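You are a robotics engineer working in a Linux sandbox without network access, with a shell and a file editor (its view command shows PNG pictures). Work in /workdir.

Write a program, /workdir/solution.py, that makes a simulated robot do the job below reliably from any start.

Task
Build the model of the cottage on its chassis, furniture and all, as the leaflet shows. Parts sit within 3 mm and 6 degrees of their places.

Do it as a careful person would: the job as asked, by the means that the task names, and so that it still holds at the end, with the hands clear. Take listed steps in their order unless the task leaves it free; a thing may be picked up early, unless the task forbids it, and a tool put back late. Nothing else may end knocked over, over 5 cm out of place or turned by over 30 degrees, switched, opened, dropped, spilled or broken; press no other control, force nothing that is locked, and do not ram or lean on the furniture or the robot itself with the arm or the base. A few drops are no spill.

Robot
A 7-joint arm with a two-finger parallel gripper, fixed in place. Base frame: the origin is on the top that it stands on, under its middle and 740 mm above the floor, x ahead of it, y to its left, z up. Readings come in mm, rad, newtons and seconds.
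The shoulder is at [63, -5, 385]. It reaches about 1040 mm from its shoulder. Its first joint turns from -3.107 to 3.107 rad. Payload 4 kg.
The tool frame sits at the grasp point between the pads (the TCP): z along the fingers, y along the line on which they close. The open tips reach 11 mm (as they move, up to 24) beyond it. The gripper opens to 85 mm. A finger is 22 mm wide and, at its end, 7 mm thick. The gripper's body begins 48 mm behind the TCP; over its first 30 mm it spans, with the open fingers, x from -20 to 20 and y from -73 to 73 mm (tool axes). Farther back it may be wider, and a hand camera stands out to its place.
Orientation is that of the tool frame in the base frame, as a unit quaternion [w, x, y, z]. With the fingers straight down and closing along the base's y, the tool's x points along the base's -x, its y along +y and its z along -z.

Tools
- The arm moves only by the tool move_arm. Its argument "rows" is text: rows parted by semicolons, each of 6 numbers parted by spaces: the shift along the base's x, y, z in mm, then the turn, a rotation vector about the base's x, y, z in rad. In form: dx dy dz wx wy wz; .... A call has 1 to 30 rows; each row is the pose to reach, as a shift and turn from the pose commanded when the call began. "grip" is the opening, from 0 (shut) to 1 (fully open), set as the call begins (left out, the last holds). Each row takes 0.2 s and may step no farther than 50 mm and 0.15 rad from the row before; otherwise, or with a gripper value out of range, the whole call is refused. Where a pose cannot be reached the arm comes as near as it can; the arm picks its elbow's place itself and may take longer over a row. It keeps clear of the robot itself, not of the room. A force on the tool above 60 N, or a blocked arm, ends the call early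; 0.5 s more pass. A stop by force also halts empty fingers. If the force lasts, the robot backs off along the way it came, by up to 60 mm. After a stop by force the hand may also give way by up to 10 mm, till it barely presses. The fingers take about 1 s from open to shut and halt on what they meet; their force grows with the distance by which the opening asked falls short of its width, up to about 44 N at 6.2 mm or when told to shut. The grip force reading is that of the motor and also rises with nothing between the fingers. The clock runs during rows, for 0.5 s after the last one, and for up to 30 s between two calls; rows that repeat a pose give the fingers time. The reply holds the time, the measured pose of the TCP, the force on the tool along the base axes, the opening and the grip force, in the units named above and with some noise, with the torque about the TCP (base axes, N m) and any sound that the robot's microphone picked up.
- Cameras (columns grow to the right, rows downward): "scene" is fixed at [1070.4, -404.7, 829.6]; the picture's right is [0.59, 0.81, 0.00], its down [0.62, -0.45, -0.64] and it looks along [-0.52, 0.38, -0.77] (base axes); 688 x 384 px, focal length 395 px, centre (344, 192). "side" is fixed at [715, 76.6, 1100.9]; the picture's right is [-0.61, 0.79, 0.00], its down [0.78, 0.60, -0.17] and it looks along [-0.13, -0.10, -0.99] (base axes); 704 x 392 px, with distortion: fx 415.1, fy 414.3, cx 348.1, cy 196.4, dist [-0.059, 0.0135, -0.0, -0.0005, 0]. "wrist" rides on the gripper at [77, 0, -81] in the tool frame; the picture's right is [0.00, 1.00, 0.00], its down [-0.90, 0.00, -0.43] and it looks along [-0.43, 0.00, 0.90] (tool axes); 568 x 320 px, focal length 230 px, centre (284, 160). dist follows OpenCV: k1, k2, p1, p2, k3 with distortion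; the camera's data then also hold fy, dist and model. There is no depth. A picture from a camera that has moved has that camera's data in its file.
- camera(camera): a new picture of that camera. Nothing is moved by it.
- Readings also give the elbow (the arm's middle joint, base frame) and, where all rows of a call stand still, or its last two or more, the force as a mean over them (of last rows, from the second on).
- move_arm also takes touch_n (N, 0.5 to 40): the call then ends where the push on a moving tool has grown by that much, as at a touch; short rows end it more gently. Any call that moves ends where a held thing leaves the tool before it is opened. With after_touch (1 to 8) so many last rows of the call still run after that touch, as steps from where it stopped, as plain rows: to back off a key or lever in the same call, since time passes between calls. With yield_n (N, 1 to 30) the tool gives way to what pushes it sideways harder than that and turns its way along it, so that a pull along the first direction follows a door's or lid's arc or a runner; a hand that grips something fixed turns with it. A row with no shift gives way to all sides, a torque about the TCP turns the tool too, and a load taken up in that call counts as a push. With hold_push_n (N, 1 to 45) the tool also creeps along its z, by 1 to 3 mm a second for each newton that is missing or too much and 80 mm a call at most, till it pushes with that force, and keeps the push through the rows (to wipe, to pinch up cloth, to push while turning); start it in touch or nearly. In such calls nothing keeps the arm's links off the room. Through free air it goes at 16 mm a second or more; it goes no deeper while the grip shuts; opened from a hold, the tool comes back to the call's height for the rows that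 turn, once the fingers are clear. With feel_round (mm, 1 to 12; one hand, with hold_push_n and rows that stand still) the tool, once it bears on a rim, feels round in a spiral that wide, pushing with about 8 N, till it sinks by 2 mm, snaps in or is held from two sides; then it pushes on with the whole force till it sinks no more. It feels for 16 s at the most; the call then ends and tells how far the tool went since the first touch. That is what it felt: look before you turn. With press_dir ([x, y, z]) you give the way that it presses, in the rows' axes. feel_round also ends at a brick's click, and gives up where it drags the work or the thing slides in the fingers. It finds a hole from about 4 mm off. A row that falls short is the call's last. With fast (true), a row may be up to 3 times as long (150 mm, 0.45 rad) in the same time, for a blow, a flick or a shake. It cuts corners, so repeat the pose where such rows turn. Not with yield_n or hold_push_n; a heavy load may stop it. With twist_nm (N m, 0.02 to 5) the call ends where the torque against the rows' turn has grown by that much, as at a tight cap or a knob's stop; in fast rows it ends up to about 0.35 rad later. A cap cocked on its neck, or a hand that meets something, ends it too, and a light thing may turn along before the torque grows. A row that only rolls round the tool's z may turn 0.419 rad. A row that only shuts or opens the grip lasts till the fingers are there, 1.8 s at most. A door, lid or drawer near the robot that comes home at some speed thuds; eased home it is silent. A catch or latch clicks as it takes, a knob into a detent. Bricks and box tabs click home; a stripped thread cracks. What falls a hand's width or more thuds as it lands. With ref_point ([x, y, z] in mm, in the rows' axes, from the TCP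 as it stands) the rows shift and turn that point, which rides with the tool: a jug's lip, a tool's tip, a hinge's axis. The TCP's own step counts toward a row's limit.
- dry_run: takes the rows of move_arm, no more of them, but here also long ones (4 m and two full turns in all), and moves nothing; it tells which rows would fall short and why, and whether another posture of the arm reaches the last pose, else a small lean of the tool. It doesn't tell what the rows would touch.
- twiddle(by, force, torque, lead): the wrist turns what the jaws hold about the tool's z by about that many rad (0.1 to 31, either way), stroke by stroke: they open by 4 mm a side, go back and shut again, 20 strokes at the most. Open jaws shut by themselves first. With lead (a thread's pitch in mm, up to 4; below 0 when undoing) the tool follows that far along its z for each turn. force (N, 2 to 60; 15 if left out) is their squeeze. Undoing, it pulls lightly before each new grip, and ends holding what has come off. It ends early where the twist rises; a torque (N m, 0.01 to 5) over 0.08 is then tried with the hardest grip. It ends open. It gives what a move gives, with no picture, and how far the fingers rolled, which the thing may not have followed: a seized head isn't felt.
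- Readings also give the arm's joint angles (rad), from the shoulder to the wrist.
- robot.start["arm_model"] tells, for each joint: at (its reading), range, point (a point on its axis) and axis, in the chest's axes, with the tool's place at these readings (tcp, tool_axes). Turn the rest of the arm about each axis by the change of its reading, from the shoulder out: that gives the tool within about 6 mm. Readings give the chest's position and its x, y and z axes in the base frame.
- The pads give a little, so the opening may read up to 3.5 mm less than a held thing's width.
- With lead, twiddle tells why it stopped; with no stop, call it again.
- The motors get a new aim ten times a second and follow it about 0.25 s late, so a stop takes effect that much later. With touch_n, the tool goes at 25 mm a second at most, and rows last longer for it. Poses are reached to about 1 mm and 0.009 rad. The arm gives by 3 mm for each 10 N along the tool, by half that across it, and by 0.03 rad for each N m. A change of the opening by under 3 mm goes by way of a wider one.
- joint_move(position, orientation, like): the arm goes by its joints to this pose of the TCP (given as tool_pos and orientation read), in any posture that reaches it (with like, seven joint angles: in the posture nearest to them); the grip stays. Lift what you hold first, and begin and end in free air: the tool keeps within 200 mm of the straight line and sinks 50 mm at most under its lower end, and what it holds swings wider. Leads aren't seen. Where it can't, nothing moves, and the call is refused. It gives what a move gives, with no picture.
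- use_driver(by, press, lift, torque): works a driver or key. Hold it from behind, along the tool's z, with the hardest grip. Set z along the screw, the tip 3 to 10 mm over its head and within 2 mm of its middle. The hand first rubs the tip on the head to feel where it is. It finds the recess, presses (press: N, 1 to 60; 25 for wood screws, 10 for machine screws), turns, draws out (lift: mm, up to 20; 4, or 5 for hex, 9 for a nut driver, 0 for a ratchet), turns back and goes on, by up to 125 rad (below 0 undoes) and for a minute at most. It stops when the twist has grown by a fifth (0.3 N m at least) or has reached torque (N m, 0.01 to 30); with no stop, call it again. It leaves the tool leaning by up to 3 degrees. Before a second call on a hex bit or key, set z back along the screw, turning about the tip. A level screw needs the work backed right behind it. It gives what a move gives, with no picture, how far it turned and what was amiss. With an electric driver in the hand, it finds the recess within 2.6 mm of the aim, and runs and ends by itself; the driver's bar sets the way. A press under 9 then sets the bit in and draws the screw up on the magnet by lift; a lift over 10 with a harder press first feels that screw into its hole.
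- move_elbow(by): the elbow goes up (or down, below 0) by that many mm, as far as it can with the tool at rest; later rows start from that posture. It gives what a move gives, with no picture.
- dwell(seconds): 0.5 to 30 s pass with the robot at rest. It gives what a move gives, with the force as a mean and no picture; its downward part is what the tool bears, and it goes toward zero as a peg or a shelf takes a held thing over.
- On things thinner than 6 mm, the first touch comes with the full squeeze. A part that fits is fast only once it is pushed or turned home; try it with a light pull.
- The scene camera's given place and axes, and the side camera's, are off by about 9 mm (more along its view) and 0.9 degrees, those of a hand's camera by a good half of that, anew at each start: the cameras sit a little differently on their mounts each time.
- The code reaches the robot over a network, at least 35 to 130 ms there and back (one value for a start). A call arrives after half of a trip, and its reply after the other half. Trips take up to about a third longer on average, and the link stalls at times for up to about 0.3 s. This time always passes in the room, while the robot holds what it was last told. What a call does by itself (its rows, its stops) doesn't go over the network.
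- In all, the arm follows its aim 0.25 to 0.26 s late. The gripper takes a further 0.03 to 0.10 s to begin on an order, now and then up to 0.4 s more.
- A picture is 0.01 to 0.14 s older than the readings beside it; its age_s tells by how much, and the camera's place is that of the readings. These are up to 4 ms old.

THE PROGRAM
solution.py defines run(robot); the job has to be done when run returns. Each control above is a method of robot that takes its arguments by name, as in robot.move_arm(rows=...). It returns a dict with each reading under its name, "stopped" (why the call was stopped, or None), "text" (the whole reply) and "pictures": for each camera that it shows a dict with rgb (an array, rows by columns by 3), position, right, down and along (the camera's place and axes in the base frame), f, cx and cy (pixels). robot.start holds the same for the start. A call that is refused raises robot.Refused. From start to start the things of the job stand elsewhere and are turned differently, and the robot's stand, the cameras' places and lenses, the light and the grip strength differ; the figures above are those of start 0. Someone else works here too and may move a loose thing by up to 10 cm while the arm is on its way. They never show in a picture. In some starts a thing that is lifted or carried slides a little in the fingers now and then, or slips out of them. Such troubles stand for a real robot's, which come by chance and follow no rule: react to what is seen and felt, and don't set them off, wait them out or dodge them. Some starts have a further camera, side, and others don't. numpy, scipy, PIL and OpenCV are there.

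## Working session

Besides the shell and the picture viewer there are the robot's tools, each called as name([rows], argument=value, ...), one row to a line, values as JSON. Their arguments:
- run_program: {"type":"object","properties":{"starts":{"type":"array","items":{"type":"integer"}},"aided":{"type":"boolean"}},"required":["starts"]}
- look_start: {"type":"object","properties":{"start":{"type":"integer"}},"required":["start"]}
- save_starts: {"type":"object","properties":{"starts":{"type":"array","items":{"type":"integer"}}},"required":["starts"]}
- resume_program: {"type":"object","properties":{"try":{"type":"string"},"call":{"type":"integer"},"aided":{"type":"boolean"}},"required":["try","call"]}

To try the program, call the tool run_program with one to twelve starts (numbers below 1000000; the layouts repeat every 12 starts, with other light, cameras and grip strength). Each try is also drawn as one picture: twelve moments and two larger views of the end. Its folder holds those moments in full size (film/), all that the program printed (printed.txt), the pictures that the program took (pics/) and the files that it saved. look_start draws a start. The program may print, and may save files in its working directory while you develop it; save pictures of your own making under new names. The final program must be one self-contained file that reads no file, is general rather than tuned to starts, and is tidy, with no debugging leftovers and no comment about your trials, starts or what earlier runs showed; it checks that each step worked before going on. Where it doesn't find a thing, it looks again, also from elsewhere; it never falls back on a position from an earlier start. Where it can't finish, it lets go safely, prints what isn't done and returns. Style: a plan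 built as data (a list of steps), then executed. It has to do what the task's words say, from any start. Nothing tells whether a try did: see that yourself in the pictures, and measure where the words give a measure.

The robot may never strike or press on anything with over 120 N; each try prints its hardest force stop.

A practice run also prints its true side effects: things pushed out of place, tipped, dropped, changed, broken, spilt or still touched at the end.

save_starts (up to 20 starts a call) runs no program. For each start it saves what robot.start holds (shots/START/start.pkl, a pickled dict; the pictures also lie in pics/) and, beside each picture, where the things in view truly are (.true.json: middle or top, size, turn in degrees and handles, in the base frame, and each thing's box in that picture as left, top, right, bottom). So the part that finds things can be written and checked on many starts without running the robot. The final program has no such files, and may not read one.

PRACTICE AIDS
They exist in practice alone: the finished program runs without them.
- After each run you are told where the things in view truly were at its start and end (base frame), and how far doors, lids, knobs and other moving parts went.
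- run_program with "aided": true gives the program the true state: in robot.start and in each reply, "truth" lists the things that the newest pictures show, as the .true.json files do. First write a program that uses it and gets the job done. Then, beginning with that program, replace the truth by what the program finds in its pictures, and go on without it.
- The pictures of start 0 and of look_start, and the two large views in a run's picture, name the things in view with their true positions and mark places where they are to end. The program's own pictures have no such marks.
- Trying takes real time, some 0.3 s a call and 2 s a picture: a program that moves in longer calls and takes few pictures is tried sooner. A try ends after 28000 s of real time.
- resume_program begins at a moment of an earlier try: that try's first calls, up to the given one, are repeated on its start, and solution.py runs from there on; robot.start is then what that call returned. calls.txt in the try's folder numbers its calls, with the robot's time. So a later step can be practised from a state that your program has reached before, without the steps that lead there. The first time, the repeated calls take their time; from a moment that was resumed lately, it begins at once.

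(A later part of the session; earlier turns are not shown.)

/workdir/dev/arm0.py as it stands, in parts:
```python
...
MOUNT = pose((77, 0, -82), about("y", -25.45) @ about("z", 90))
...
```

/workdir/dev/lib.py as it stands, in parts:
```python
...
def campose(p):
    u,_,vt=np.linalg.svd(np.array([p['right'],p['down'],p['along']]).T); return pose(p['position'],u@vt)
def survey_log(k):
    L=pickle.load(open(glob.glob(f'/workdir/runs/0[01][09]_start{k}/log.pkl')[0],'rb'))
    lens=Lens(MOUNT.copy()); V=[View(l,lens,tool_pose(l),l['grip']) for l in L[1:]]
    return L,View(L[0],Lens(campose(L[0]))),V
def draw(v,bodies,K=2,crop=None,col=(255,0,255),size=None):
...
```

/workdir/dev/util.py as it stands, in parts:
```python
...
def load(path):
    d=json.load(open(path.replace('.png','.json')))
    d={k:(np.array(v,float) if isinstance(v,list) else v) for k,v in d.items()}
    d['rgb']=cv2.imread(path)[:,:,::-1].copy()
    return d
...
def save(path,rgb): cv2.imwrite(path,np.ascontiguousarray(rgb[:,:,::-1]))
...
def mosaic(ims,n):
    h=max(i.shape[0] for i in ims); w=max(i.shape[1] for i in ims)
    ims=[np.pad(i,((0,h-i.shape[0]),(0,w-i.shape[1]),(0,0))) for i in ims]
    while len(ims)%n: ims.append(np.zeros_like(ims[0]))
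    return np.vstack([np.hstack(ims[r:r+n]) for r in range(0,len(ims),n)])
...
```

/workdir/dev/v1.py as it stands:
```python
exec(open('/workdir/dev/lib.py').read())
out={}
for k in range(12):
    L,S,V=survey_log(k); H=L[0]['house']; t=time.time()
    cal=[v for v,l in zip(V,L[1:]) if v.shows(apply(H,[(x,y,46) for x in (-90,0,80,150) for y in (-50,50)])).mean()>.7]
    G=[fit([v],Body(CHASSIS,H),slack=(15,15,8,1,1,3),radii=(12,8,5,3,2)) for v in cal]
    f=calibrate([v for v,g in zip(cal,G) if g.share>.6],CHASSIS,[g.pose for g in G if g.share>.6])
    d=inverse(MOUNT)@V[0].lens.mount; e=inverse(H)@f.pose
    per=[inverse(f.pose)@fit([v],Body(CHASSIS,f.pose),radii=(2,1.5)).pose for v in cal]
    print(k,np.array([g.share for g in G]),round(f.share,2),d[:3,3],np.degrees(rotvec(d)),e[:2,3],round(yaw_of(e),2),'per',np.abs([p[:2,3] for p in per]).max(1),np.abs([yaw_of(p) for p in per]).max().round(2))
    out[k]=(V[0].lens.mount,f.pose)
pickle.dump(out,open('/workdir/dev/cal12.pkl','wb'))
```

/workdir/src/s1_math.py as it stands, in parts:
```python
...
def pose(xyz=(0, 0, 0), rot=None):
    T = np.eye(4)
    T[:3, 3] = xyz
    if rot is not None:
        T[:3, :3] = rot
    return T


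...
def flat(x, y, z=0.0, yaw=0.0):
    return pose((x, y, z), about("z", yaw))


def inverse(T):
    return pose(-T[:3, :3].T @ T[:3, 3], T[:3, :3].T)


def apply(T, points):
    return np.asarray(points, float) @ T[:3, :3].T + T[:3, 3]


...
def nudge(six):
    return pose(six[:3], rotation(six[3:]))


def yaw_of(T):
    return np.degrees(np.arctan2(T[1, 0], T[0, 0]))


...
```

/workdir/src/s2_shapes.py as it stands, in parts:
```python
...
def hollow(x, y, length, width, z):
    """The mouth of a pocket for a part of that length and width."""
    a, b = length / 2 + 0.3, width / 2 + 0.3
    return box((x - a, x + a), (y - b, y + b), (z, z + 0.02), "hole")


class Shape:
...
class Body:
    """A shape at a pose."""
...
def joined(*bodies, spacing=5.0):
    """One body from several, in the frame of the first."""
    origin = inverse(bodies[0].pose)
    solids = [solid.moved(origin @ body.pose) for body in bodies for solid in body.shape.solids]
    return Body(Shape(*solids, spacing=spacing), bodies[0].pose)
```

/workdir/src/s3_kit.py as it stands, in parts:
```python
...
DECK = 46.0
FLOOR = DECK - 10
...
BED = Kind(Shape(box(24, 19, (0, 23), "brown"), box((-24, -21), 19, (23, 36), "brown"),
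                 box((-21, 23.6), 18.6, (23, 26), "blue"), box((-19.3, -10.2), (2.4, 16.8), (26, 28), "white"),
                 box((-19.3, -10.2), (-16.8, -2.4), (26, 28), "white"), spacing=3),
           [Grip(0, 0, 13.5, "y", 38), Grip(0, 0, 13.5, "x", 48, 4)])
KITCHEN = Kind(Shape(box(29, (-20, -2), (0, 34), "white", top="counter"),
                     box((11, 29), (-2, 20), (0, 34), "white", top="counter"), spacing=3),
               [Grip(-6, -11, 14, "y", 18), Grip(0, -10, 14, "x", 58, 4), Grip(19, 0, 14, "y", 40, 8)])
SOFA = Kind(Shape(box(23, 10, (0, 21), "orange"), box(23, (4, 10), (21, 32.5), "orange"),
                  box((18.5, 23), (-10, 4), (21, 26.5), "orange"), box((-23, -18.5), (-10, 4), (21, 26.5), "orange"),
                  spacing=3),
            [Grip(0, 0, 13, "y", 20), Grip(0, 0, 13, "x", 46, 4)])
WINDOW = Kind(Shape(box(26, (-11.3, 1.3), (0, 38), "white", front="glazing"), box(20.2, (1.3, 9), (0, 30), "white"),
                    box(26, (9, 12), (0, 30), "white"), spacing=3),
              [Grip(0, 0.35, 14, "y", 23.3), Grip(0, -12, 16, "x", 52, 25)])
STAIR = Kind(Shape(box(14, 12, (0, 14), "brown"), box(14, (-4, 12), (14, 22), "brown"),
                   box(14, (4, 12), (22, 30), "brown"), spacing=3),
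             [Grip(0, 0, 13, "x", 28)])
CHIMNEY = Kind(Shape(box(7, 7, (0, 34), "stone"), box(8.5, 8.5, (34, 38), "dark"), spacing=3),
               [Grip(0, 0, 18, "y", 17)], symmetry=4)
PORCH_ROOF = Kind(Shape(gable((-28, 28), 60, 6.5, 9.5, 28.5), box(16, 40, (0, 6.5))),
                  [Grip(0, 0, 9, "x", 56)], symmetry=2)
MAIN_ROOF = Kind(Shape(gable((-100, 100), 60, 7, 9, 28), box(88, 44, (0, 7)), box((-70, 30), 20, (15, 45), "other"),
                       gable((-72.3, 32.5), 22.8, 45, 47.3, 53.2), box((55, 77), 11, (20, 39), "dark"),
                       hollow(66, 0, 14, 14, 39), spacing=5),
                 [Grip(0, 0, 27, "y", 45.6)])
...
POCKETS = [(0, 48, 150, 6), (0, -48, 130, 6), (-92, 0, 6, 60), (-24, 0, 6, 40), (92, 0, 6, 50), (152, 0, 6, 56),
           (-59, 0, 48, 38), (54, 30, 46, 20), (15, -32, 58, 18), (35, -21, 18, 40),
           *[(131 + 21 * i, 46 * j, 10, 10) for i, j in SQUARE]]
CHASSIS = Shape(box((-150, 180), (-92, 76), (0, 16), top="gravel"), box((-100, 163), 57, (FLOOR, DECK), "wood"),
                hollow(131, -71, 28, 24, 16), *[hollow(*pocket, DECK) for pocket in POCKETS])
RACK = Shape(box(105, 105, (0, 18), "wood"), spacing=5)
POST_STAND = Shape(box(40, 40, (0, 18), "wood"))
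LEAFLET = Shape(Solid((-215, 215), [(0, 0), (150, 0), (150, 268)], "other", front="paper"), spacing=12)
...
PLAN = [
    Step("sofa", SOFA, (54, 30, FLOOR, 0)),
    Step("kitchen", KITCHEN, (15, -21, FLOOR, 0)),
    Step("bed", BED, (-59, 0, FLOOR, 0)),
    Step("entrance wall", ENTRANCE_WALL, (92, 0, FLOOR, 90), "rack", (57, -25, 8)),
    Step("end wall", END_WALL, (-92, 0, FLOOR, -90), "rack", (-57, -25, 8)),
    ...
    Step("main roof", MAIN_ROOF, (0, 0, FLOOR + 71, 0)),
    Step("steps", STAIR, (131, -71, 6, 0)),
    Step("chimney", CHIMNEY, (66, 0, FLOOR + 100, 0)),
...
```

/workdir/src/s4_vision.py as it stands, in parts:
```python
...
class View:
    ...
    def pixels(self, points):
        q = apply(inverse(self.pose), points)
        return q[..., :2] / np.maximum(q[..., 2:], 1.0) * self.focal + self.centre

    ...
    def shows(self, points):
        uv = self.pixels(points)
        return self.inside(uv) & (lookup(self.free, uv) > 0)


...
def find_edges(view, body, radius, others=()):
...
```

View /tmp/a.png

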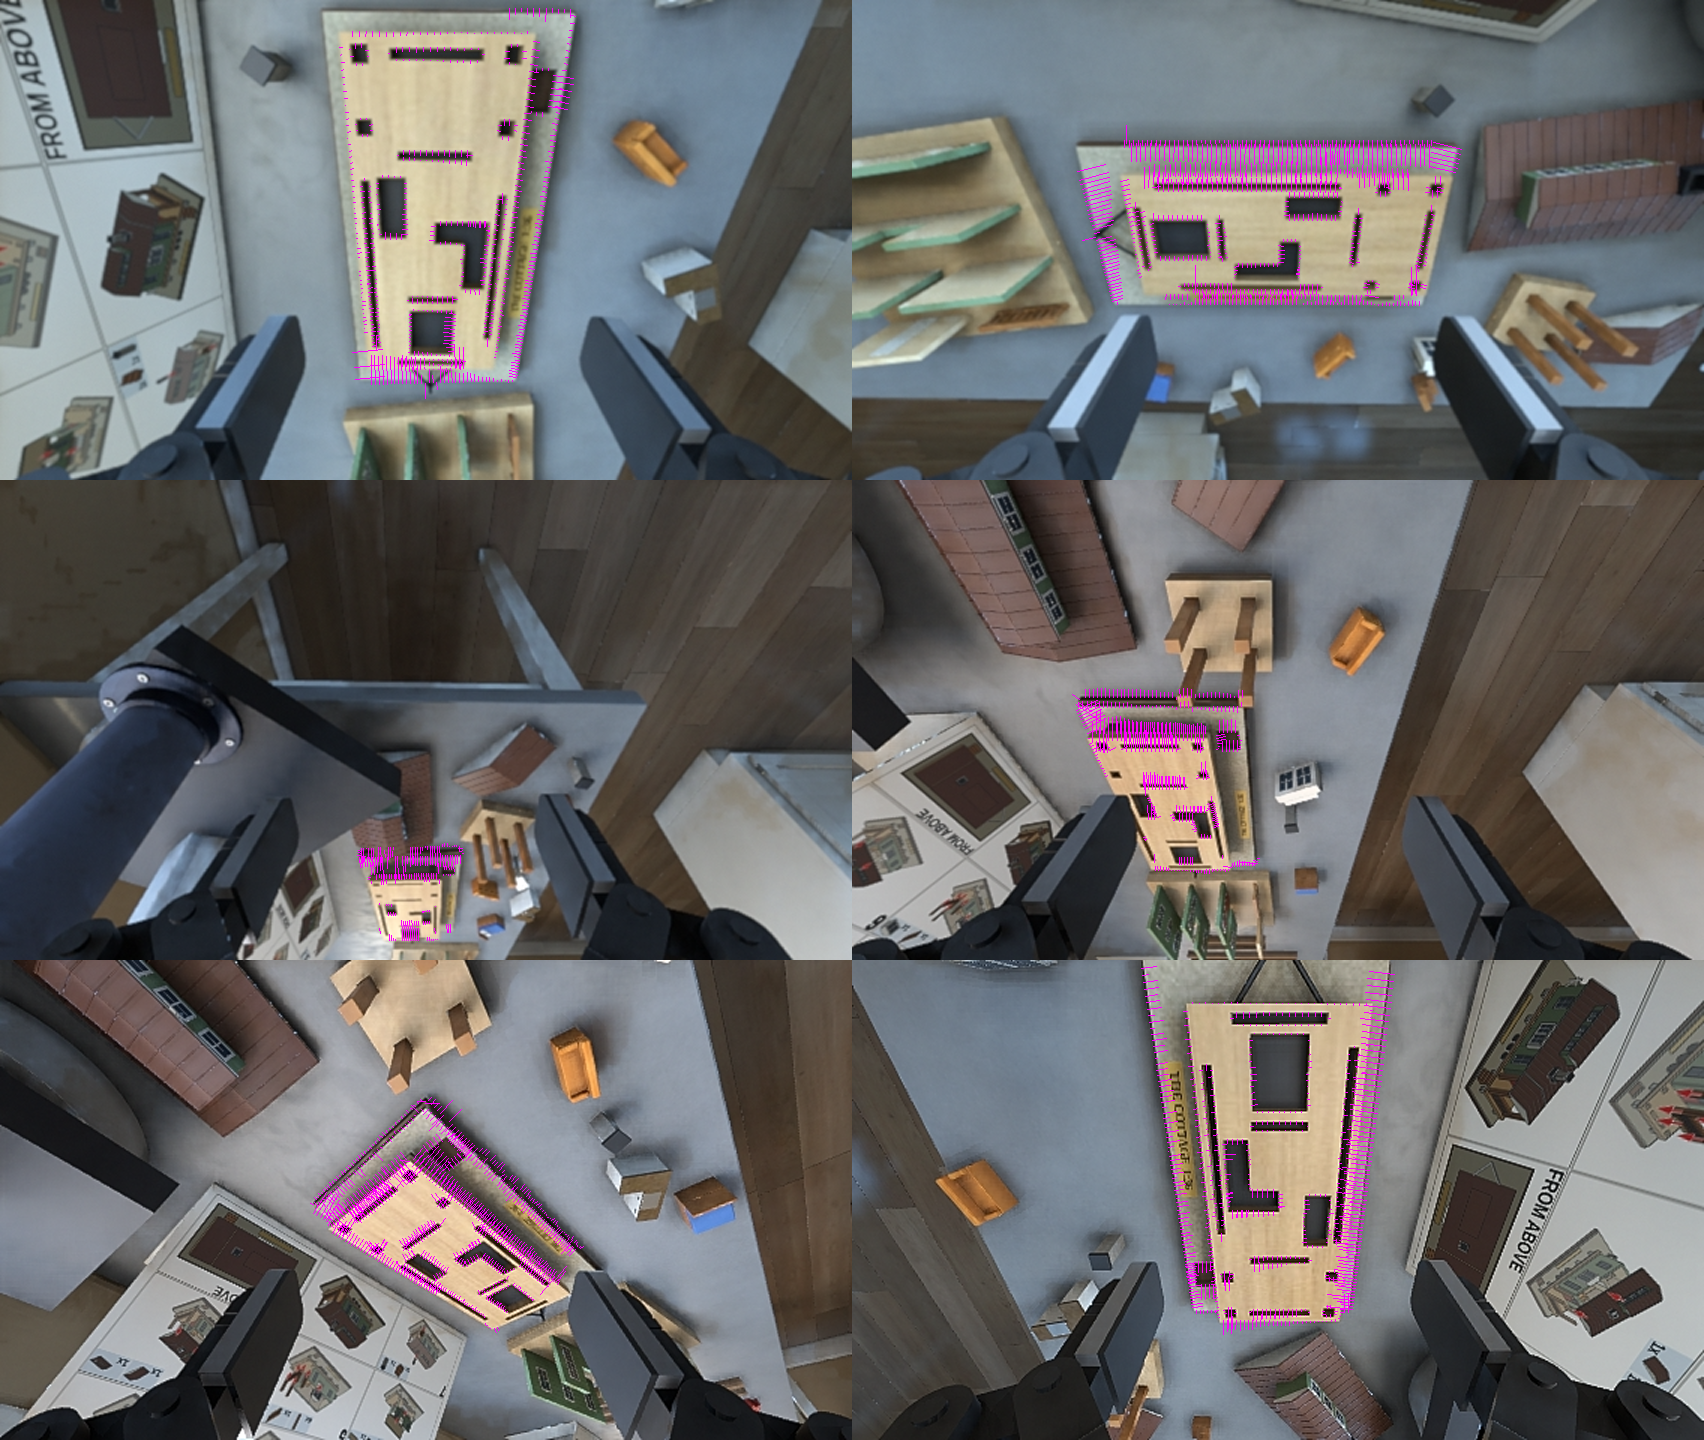

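```bash
cd /workdir; cat > dev/v3.py <<'E'
exec(open('/workdir/dev/lib.py').read())
from scipy.optimize import least_squares
C=pickle.load(open('/workdir/dev/cal12.pkl','rb'))
for k in range(12):
    L,S,V=survey_log(k); M,H=C[k]; V[0].lens.mount=M
    idx=[i for i,v in enumerate(V) if v.shows(apply(H,[(x,y,46) for x in (-90,0,80,150) for y in (-50,50)])).mean()>.7 and np.linalg.norm(v.eye-H[:3,3])<380]
    E=[find_edges(V[i],Body(CHASSIS,H),2.5) for i in idx]
    def solve(src,free,deck_only=True):
        car=[V[i].carrier if src=='tool' else campose(L[i+1])@inverse(MOUNT) for i in idx]
        def res(x):
            T=H@flat(*x[:2],x[9]*('z' in free),x[2]); m=M@nudge(x[3:9]*[1,1,1,.01,.01,.01]); out=[x[9:]*.01]
            for j,(c,e) in enumerate(zip(car,E)):
                s=(e.points[:,2]>45.9) if deck_only else np.ones(len(e.points),bool)
                P=e.points.copy()
                if 'base' in free: b=P[:,2]<20; P[b]=apply(flat(*x[14:18]),P[b])
                q=apply(inverse(c@m@(nudge(x[18+6*j:24+6*j]*[1,1,1,.01,.01,.01]) if 'view' in free else np.eye(4)))@T,P[s]); u=q[:,:2]/q[:,2:]
                if 'k' in free: u=u*(1+x[13]/100*(u*u).sum(1,keepdims=True))
                uv=u*229.7*(1+x[10]/100*('f' in free))+(284,160)+x[11:13]*('c' in free)
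                out.append(((uv-e.found[s])*e.across[s]).sum(1)*e.weight[s])
            return np.concatenate(out)
        r=least_squares(res,np.zeros(18+(6*len(idx) if 'view' in free else 0)),loss='cauchy',f_scale=.5); e=r.fun[r.fun!=0]
        return np.median(np.abs(e)),r.x
    a=solve('tool',[]); b=solve('cam',[]); c=solve('tool',['f','z']); d=solve('tool',['f','z','k','c']); e=solve('tool',['view']); g=solve('tool',['base'],False)
    print(k,len(idx),f'tool {a[0]:.3f} cam {b[0]:.3f} fz {c[0]:.3f}',c[1][9:11],f'all {d[0]:.3f}',d[1][9:14],f'perview {e[0]:.3f} base {g[0]:.3f}',g[1][14:18])
E
python dev/v3.py
```

```text
0 7 tool 0.326 cam 0.314 fz 0.296 [97.39  1.45] all 0.308 [88.77  2.55  0.12  2.04 -0.27] perview 0.127 base 0.338 [ 0.75 -0.95 -2.23  0.04]
1 7 tool 0.147 cam 0.155 fz 0.146 [33.27  0.15] all 0.141 [44.67  0.24 -0.55  0.86  0.27] perview 0.101 base 0.182 [ 0.49  0.04 -4.49 -0.02]
2 7 tool 0.187 cam 0.209 fz 0.162 [3.02 0.53] all 0.153 [ 3.07  0.38  1.63 -0.36  0.31] perview 0.106 base 0.220 [ 0.74 -0.26 -4.57  0.09]
3 6 tool 0.166 cam 0.156 fz 0.163 [68.71  0.85] all 0.161 [57.65  0.67 -0.67 -0.17 -0.21] perview 0.110 base 0.204 [-0.21 -0.35 -4.29 -0.11]
4 7 tool 0.152 cam 0.145 fz 0.152 [15.   -0.43] all 0.145 [23.22 -0.17 -0.57  0.93 -0.16] perview 0.113 base 0.176 [-0.14  0.1  -3.77 -0.01]
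5 6 tool 0.159 cam 0.156 fz 0.156 [-103.18   -0.08] all 0.151 [-66.57  -0.1    0.89  -0.14   0.06] perview 0.113 base 0.185 [ 0.53 -0.1  -4.87 -0.01]
6 6 tool 0.178 cam 0.151 fz 0.176 [-34.68  -0.27] all 0.161 [-38.54   0.56   0.8    2.19   0.45] perview 0.101 base 0.208 [ 0.2  -0.15 -4.35  0.01]
7 6 tool 0.189 cam 0.197 fz 0.171 [93.24  0.27] all 0.170 [97.88  0.21  0.4  -0.07 -0.32] perview 0.114 base 0.225 [-0.57 -0.28 -4.22 -0.05]
8 6 tool 0.152 cam 0.138 fz 0.148 [24.83  0.46] all 0.147 [35.49  0.29 -0.5  -0.51 -0.2 ] perview 0.116 base 0.183 [-0.1  -0.5  -4.18  0.02]
9 6 tool 0.164 cam 0.169 fz 0.149 [47.77  0.17] all 0.145 [51.42  0.18  0.56 -0.36  0.51] perview 0.104 base 0.189 [ 0.21  0.4  -5.21  0.03]
10 6 tool 0.232 cam 0.226 fz 0.221 [67.9   1.27] all 0.215 [65.19  1.68  1.23  0.68  0.17] perview 0.113 base 0.276 [ 0.46 -1.03 -4.12 -0.04]
11 7 tool 0.137 cam 0.135 fz 0.134 [22.2  -0.29] all 0.134 [21.92 -0.3   0.13 -0.05  0.07] perview 0.105 base 0.165 [ 0.2   0.13 -4.52 -0.06]
```

```bash
cd /workdir; cat > dev/v4.py <<'E'
exec(open('/workdir/dev/lib.py').read())
from scipy.optimize import least_squares
C=pickle.load(open('/workdir/dev/cal12.pkl','rb'))
DK=Shape(*CHASSIS.solids[1:2],*CHASSIS.solids[3:])
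D=[]
for k in range(12):
    L,S,V=survey_log(k); M,H=C[k]; V[0].lens.mount=M
    for v in V:
        if v.shows(apply(H,[(x,y,46) for x in (-90,0,80,150) for y in (-50,50)])).mean()>.7 and np.linalg.norm(v.eye-H[:3,3])<380:
            D.append((k,v,fit([v],Body(DK,H),slack=(1,1,1,.2,.2,.3),radii=(2,1.5)).pose))
def mk(p): return [box((p[0],p[1]),(p[2],p[3]),(p[10],p[4]),top='gravel'),hollow(p[5],p[6],p[7],p[8],p[4]),box((-100,163),57,(p[9],46),'wood')]
p=np.array([-150,180,-92,76,13,131,-71,28,24,36,0.])
for r in (3,2,1.5):
    sh=Shape(*mk(p)); E=[find_edges(v,Body(sh,T),r) for k,v,T in D]
    key={tuple(np.round(q,4)):i for i,q in enumerate(sh.points)}; I=[[key[tuple(np.round(q,4))] for q in e.points] for e in E]
    def res(x):
        Cn=np.vstack([s.corners for s in mk(x)]); P=Cn[sh.ends[:,0]]*(1-sh.shares)+Cn[sh.ends[:,1]]*sh.shares
        return np.concatenate([((v.pixels(apply(T,P[i]))-e.found)*e.across).sum(1)*e.weight for (k,v,T),e,i in zip(D,E,I)])
    r=least_squares(res,p,loss='cauchy',f_scale=.4); p=r.x; print(p,np.median(np.abs(r.fun[r.fun!=0])))
k,v,T=D[1]
save('/tmp/a.png',mosaic([draw(v,[Body(Shape(*mk(p),spacing=8),T)],4,crop=Body(CHASSIS,T))[:600,:900] for k,v,T in D[1:3]+D[8:10]],2))
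E
python dev/v4.py
```

```text
[-147.45  179.13  -89.99   73.27   15.    131.4   -71.26   28.1    23.83   36.73  -36.9 ] 0.20232561007104782
[-147.    179.05  -89.36   72.93   15.75  131.14  -71.3    28.05   23.69   36.38  -38.09] 0.1580020601056626
[-146.99  179.06  -89.34   72.93   15.78  131.13  -71.31   28.06   23.69   36.51  -39.45] 0.15417610596033746
```

View /tmp/a.png

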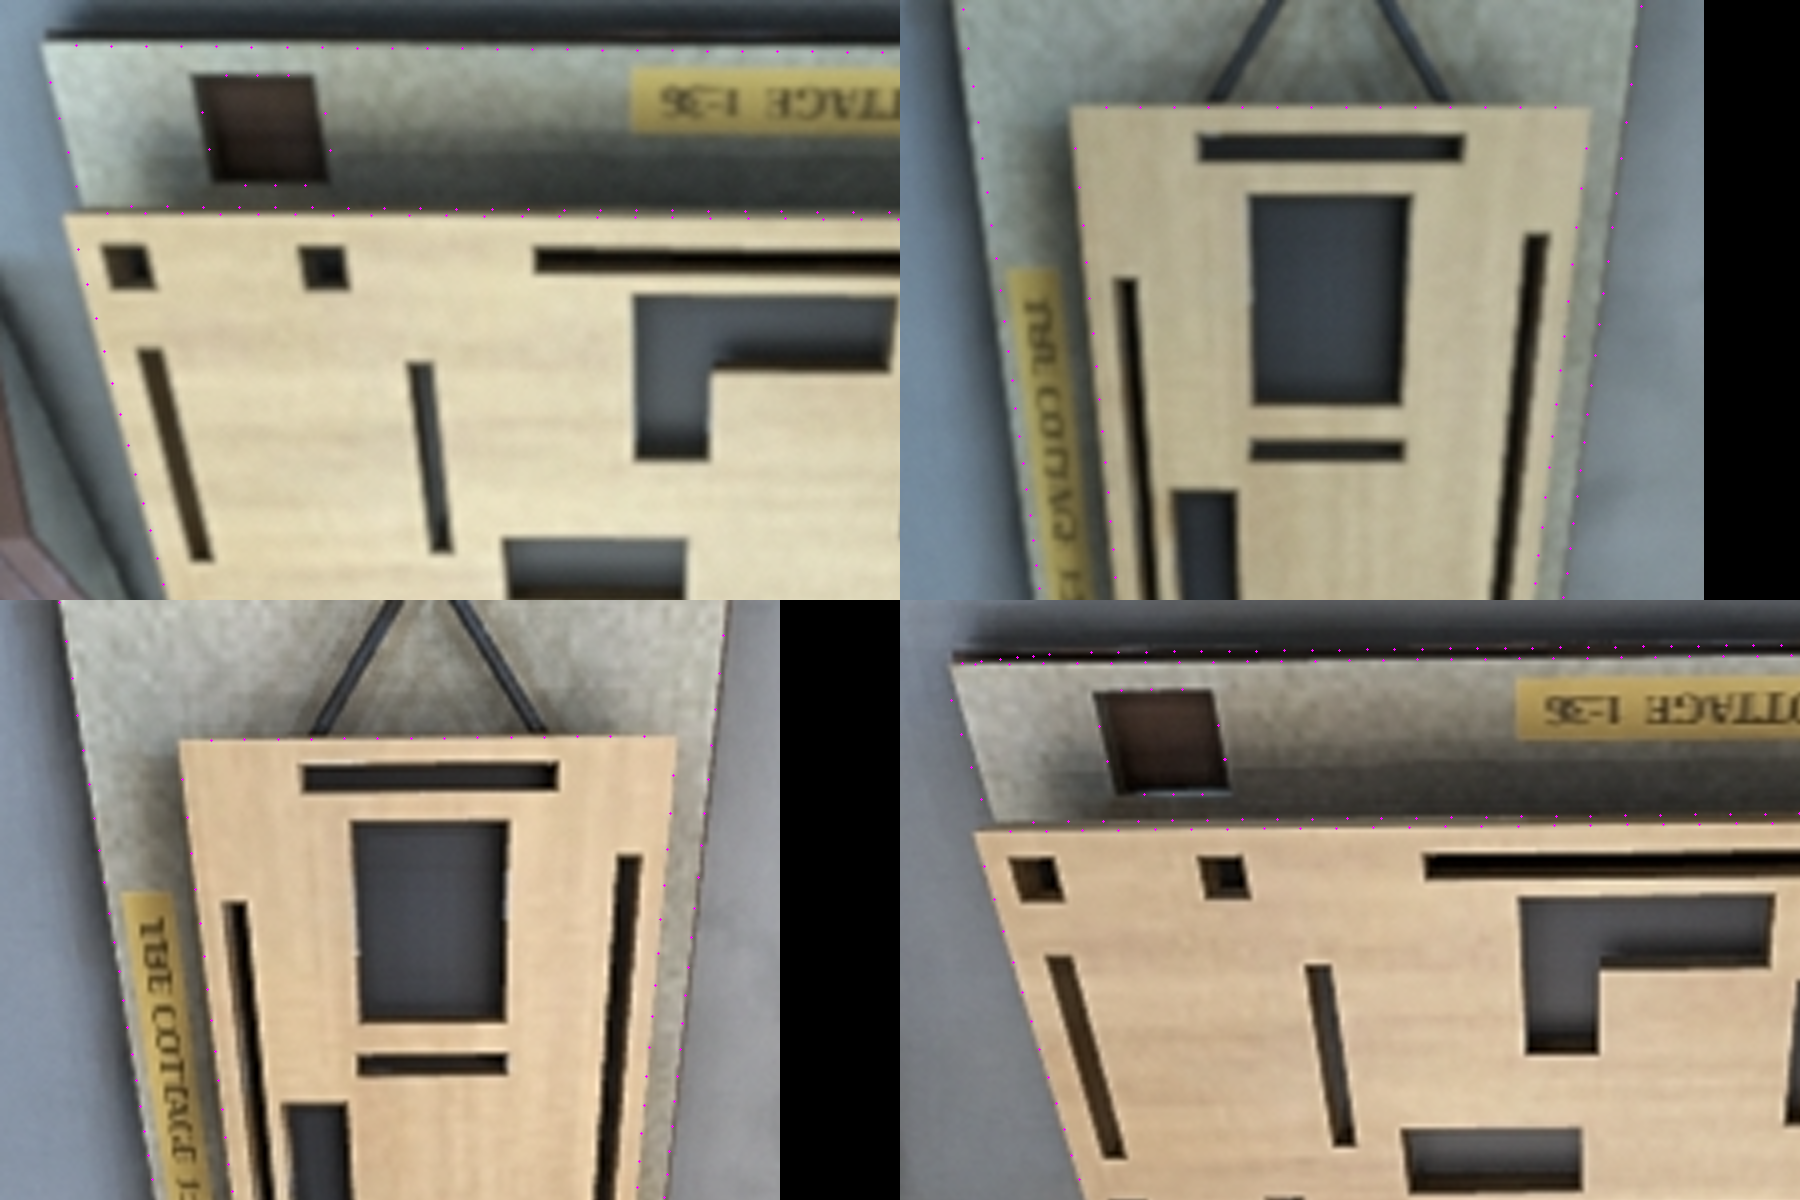

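```bash
cd /workdir; python - <<'E'
s=open('src/s3_kit.py').read()
s=s.replace('''CHASSIS = Shape(box((-150, 180), (-92, 76), (0, 16), top="gravel"), box((-100, 163), 57, (FLOOR, DECK), "wood"),
                hollow(131, -71, 28, 24, 16), *[hollow(*pocket, DECK) for pocket in POCKETS])''','''CHASSIS = Shape(box((-147, 179), (-89.3, 73), (0, 16), top="gravel"), hollow(131, -71.3, 28, 24, 16),
                box((-100, 163), 57, (FLOOR, DECK), "wood"), *[hollow(*pocket, DECK) for pocket in POCKETS])''').replace("(131, -71, 6, 0)","(131, -71.3, 6, 0)")
open('src/s3_kit.py','w').write(s)
E
python dev/v1.py
cat >> dev/lib.py <<'E'
KINDS={'bed':BED,'kitchen':KITCHEN,'sofa':SOFA,'window':WINDOW,'steps':STAIR,'chimney':CHIMNEY,'porch roof':PORCH_ROOF,'main roof':MAIN_ROOF}
def holder_body(name,T):
    return joined(Body(RACK if name=='rack' else POST_STAND,T),*[Body(s.kind.shape,T@flat(*s.slot)) for s in PLAN if s.holder==name])
def truth_poses(truth):
    out={}; posts=[]
    for t in truth:
        T=flat(t['centre'][0],t['centre'][1],0,t['yaw']); n=t['name']
        if n=='porch post': posts.append(T)
        elif n=='notched wall': out['rack']=T@flat(0,-30)
        elif n=='model chassis': out['chassis']=T@flat(-15,8.5)
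        elif n.split()[-1] in ('bed','kitchen','sofa','window'): out[n.split()[-1]]=T
        elif n=='main roof': out[n]=T
    if len(posts)==4: out['post stand']=pose(np.mean([p[:3,3] for p in posts],0),posts[0][:3,:3])
    return out
SHAPES={**{k:v.shape for k,v in KINDS.items()},'chassis':CHASSIS,'rack':holder_body('rack',np.eye(4)).shape,'post stand':holder_body('post stand',np.eye(4)).shape,'leaflet':LEAFLET}
E
cat > dev/v5.py <<'E'
exec(open('/workdir/dev/lib.py').read())
C=pickle.load(open('/workdir/dev/cal12.pkl','rb')); out={}
for k in range(12):
    L,S,V=survey_log(k); M,H=C[k]; V[0].lens.mount=M
    P=truth_poses(L[0]['truth']); s=f'{k}: '; Q={'chassis':H}
    for n,T in P.items():
        if n=='chassis': continue
        vs=[v for v in V if v.shows(apply(T,SHAPES[n].middle)) and np.linalg.norm(v.eye-T[:3,3])<460]
        others=[Body(SHAPES[m],P[m]) for m in P if m!=n]
        fs=[fit(vs,Body(SHAPES[n],T@flat(0,0,0,a)),others,radii=(3,2,1.5)) for a in (0,180)]
        f=max(fs,key=lambda f:f.share); e=inverse(T)@f.pose; Q[n]=f.pose
        s+=f'{n[:6]} {len(vs)} {fs[0].share:.2f}/{fs[1].share:.2f} ({e[0,3]:.1f},{e[1,3]:.1f},{yaw_of(e):.0f}) '
    print(s); out[k]=Q
pickle.dump(out,open('/workdir/dev/poses12.pkl','wb'))
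E
time python dev/v5.py
```

```text
0 [0.89 0.94 0.92 0.91 0.8  0.94 0.86] 0.88 [-4.88  4.21  2.56] [-0.17 -0.17 -0.07] [ 0.5 -0.5] -0.21 per [0.05 0.05 0.11 0.15 0.27 0.08 0.11] 0.07
1 [0.91 0.94 0.93 0.93 0.95 0.88 0.97] 0.89 [ 1.82 -2.13 -0.57] [-0.25  0.26  0.5 ] [-0.04 -0.06] 0.05 per [0.14 0.17 0.11 0.02 0.12 0.19 0.16] 0.16
2 [0.87 0.93 0.93 0.91 0.72 0.94 0.85 0.86 0.93] 0.81 [ 3.9  -4.91 -2.97] [0.04 0.1  0.95] [-0.08  0.1 ] 0.14 per [0.3  0.67 0.12 0.34 2.47 0.37 0.64 0.19 0.24] 0.47
3 [0.95 0.93 0.92 0.92 0.88 0.75 0.87 0.95] 0.85 [2.41 1.99 1.75] [-0.27  0.14 -0.34] [0.03 0.1 ] 0.06 per [0.05 0.29 0.18 0.14 2.72 1.93 0.22 0.08] 0.23
4 [0.92 0.93 0.94 0.94 0.91 0.93 0.88 0.91] 0.91 [-2.99  0.21 -0.8 ] [ 0.23 -0.13 -0.09] [-0.38 -0.6 ] -0.22 per [0.3  0.05 0.09 0.14 0.17 0.08 0.14 0.27] 0.12
5 [0.95 0.93 0.92 0.94 0.94 0.95 0.87] 0.87 [ 0.17  0.78 -0.44] [0.21 0.34 0.36] [-0.27 -0.52] 0.23 per [0.25 0.04 0.09 0.35 0.21 0.46 0.2 ] 0.44
6 [0.92 0.94 0.94 0.92 0.95 0.89 0.97] 0.87 [ 2.55 -4.9  -1.32] [-0.32  0.04  0.21] [-0.44  0.13] 0.0 per [0.22 0.39 0.09 0.11 0.46 0.18 0.18] 0.13
7 [0.94 0.93 0.92 0.94 0.9  0.83 0.86 0.94 0.92] 0.82 [-2.44  2.75  1.89] [-0.19 -0.26 -0.12] [ 0.34 -0.15] -0.56 per [0.11 0.25 0.19 0.18 1.39 0.9  0.44 0.12 0.13] 0.37
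8 [0.95 0.94 0.92 0.93 0.89 0.88 0.88 0.95 0.94] 0.88 [1.59 5.23 3.06] [-0.3   0.24 -0.44] [-0.19 -0.12] 0.27 per [0.14 0.11 0.19 0.15 0.85 0.31 0.04 0.05 0.17] 0.13
9 [0.9  0.94 0.93 0.92 0.85 0.97 0.95 0.88] 0.87 [ 3.92 -0.11 -0.52] [0.08 0.16 0.84] [ 0.1  -0.02] -0.06 per [0.29 0.1  0.06 0.21 0.4  0.14 0.18 0.2 ] 0.36
10 [0.95 0.93 0.92 0.92 0.42 0.89 0.95] 0.79 [-3.23  1.35  2.32] [-0.61  0.19  0.22] [0.18 0.56] -0.1 per [0.15 0.27 0.16 0.25 1.24 0.42 0.31] 0.34
11 [0.95 0.93 0.95 0.91 0.88 0.97 0.95 0.88] 0.9 [-4.05 -4.63 -3.6 ] [0.51 0.06 0.02] [-0.05 -0.79] 0.03 per [0.23 0.13 0.05 0.08 0.03 0.1  0.09 0.08] 0.18
0: rack 4 0.23/0.17 (-1.1,-1.3,-0) window 4 0.24/0.25 (1.0,0.7,-179) bed 5 0.24/0.17 (2.7,-1.2,1) kitche 5 0.18/0.12 (0.3,2.0,-2) sofa 7 0.36/0.33 (-1.0,-0.3,-0) main r 5 0.15/0.14 (1.2,-2.5,-1) post s 4 0.51/0.51 (-0.0,0.2,-180) 
1: rack 5 0.39/0.22 (-1.4,-1.0,0) window 6 0.42/0.41 (-0.3,-0.4,0) bed 2 0.77/0.62 (1.3,-1.0,-1) kitche 3 0.51/0.33 (0.3,-1.2,-0) sofa 5 0.42/0.36 (0.4,1.1,3) main r 2 0.39/0.30 (0.6,1.0,-1) post s 4 0.55/0.55 (-0.3,-0.2,-0) 
2: rack 4 0.56/0.26 (0.5,0.6,0) window 4 0.35/0.32 (-0.2,-0.5,2) bed 4 0.46/0.35 (-1.4,1.2,2) kitche 4 0.52/0.24 (-0.5,-0.5,-0) sofa 7 0.46/0.38 (-0.1,-0.9,-0) main r 5 0.47/0.40 (-2.2,-0.8,0) post s 2 0.56/0.56 (-0.4,0.9,-180) 
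3: rack 3 0.33/0.26 (0.4,-0.6,0) window 7 0.34/0.36 (0.4,-0.1,-179) bed 4 0.42/0.27 (0.2,-1.4,-1) kitche 6 0.30/0.18 (-1.6,-0.5,0) sofa 3 0.50/0.43 (0.8,2.4,1) main r 5 0.25/0.26 (0.2,2.3,-179) post s 7 0.48/0.48 (-0.2,0.2,0) 
4: rack 2 0.49/0.34 (-0.6,-0.4,-0) window 8 0.38/0.41 (-0.5,0.5,179) bed 6 0.46/0.37 (-2.1,-0.3,-1) kitche 5 0.37/0.26 (-1.0,-1.9,-1) sofa 7 0.41/0.41 (0.6,0.4,-180) main r 3 0.49/0.40 (0.8,0.2,-0) post s 2 0.73/0.73 (0.4,-2.0,-1) 
5: rack 3 0.46/0.34 (-0.1,0.0,0) window 7 0.41/0.30 (-0.1,-0.5,-0) bed 5 0.50/0.35 (0.5,-1.8,0) kitche 8 0.50/0.29 (0.5,1.4,-0) sofa 1 0.69/0.40 (-1.5,1.4,0) main r 3 0.57/0.46 (-0.3,-1.3,-0) post s 3 0.69/0.69 (0.5,0.4,-0) 
6: rack 3 0.41/0.24 (-0.4,0.1,-0) window 5 0.30/0.34 (0.4,1.0,-179) bed 4 0.38/0.33 (-2.0,0.1,-0) kitche 5 0.38/0.28 (-2.4,0.3,-1) sofa 6 0.31/0.35 (0.7,1.0,179) main r 3 0.33/0.30 (-1.8,-0.1,-1) post s 5 0.53/0.53 (0.1,0.0,0) 
7: rack 4 0.36/0.28 (-0.1,-0.3,0) window 3 0.39/0.38 (0.4,1.0,2) bed 5 0.33/0.23 (0.6,-0.9,-1) kitche 8 0.31/0.20 (-0.4,-1.8,1) sofa 7 0.37/0.31 (0.5,-0.7,1) main r 4 0.32/0.32 (0.6,-0.1,-0) post s 6 0.51/0.51 (-0.8,-0.2,179) 
8: rack 3 0.38/0.27 (-0.1,0.2,0) window 7 0.47/0.41 (-0.2,-0.4,1) bed 6 0.37/0.37 (-1.0,-1.9,-178) kitche 3 0.47/0.25 (-2.4,0.0,-0) sofa 6 0.45/0.35 (0.8,2.9,2) main r 3 0.36/0.36 (0.8,0.4,180) post s 4 0.59/0.59 (-0.4,-0.5,180) 
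9: rack 5 0.23/0.18 (0.1,0.0,-0) window 8 0.34/0.28 (0.6,2.1,1) bed 6 0.26/0.23 (-2.4,0.3,-0) kitche 3 0.35/0.25 (2.6,-2.9,2) sofa 6 0.30/0.35 (0.2,0.0,-179) main r 3 0.33/0.30 (0.8,2.4,0) post s 5 0.51/0.51 (0.2,-0.2,-0) 
10: rack 3 0.75/0.27 (-0.4,-0.4,1) window 3 0.51/0.31 (1.9,-0.1,-0) bed 2 0.56/0.59 (0.1,-1.0,180) kitche 4 0.55/0.33 (-0.4,-0.2,-0) sofa 5 0.65/0.49 (-1.1,-0.5,0) main r 4 0.70/0.58 (-0.8,0.4,-0) post s 4 0.76/0.76 (-0.4,0.1,1) 
11: rack 4 0.34/0.16 (0.8,0.6,-0) window 5 0.27/0.31 (0.7,0.9,-180) bed 7 0.28/0.22 (0.7,3.8,-1) kitche 6 0.25/0.19 (-1.8,0.7,-0) sofa 3 0.35/0.29 (-0.5,2.3,0) main r 4 0.26/0.24 (-0.2,-2.2,0) post s 3 0.46/0.46 (0.2,-0.6,-180) 
real	0m36.431s
user	0m36.231s
sys	0m0.276s
```

```bash
cd /workdir; cat > dev/v6.py <<'E'
exec(open('/workdir/dev/lib.py').read())
C=pickle.load(open('/workdir/dev/cal12.pkl','rb')); ims=[]
for k in (0,9,11):
    L,S,V=survey_log(k); M,H=C[k]; V[0].lens.mount=M
    P=truth_poses(L[0]['truth'])
    for n in ('bed','post stand','main roof'):
        T=P[n]; s=f'{k} {n}: '; row=[]
        for i,v in enumerate(V):
            if v.shows(apply(T,SHAPES[n].middle)) and np.linalg.norm(v.eye-T[:3,3])<460:
                f=fit([v],Body(SHAPES[n],T),radii=(5,3,2,1.5)); e=f.pose[:3,3]-T[:3,3]
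                s+=f'[{i} {f.share:.2f} {e[0]:.1f},{e[1]:.1f} uv{v.pixels(T[:3,3]).astype(int)}] '
                row.append(draw(v,[Body(SHAPES[n],T)],crop=Body(SHAPES[n],T),size=230))
        print(s); ims+=(row+[np.zeros((5,5,3),np.uint8)]*7)[:7]
save('/tmp/a.png',mosaic(ims[:42],7))
E
python dev/v6.py
```

```text
0 bed: [5 0.71 7.4,3.2 uv[210 211]] [6 0.65 8.2,7.5 uv[271 250]] [7 0.63 3.0,6.1 uv[411 113]] [9 0.65 3.7,11.0 uv[509 108]] [13 0.50 -4.6,-6.0 uv[305 171]] 
0 post stand: [4 0.68 0.0,12.1 uv[410 207]] [10 0.52 -5.3,-4.2 uv[283 175]] [11 0.50 2.3,-4.3 uv[325 159]] [12 0.60 5.2,-6.9 uv[279 220]] 
0 main roof: [1 0.33 -2.7,-0.1 uv[ 68 168]] [3 0.26 0.5,2.8 uv[478 116]] [4 0.22 1.9,1.9 uv[435 121]] [5 0.28 -0.7,4.0 uv[538  49]] [11 0.44 -5.6,-10.7 uv[259 215]] 
9 bed: [0 0.62 9.2,-3.3 uv[226 222]] [1 0.56 -3.9,-0.4 uv[151  68]] [7 0.61 3.0,-4.0 uv[159  29]] [8 0.53 -2.9,-3.5 uv[237 187]] [9 0.67 9.8,3.9 uv[354 229]] [10 0.55 5.1,4.3 uv[423  59]] 
9 post stand: [5 0.59 -5.9,2.4 uv[220 190]] [6 0.54 -0.3,-1.0 uv[110 139]] [7 0.66 2.5,3.7 uv[299 181]] [8 0.68 6.4,6.1 uv[401 199]] [12 0.50 4.5,-3.7 uv[123  29]] 
9 main roof: [7 0.47 -1.8,6.3 uv[443 173]] [12 0.38 -1.1,2.8 uv[314  15]] [13 0.44 -2.5,-4.4 uv[214 204]] 
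11 bed: [0 0.56 -9.6,3.1 uv[211 228]] [1 0.48 -4.5,2.0 uv[151  42]] [4 0.55 6.5,2.8 uv[350 207]] [9 0.41 -6.8,3.0 uv[220 193]] [10 0.56 -8.4,1.5 uv[283 237]] [11 0.53 -3.8,-1.0 uv[405  87]] [12 0.46 -3.6,-4.3 uv[492  27]] 
11 post stand: [6 0.50 0.3,-1.5 uv[304 116]] [8 0.64 0.9,-0.0 uv[296  30]] [13 0.56 -0.1,6.9 uv[274 223]] 
11 main roof: [0 0.47 -0.7,-6.2 uv[480 108]] [2 0.20 0.8,-3.5 uv[ 75 196]] [6 0.43 2.4,-4.3 uv[404  13]] [8 0.37 4.4,-0.6 uv[382 121]] 
```

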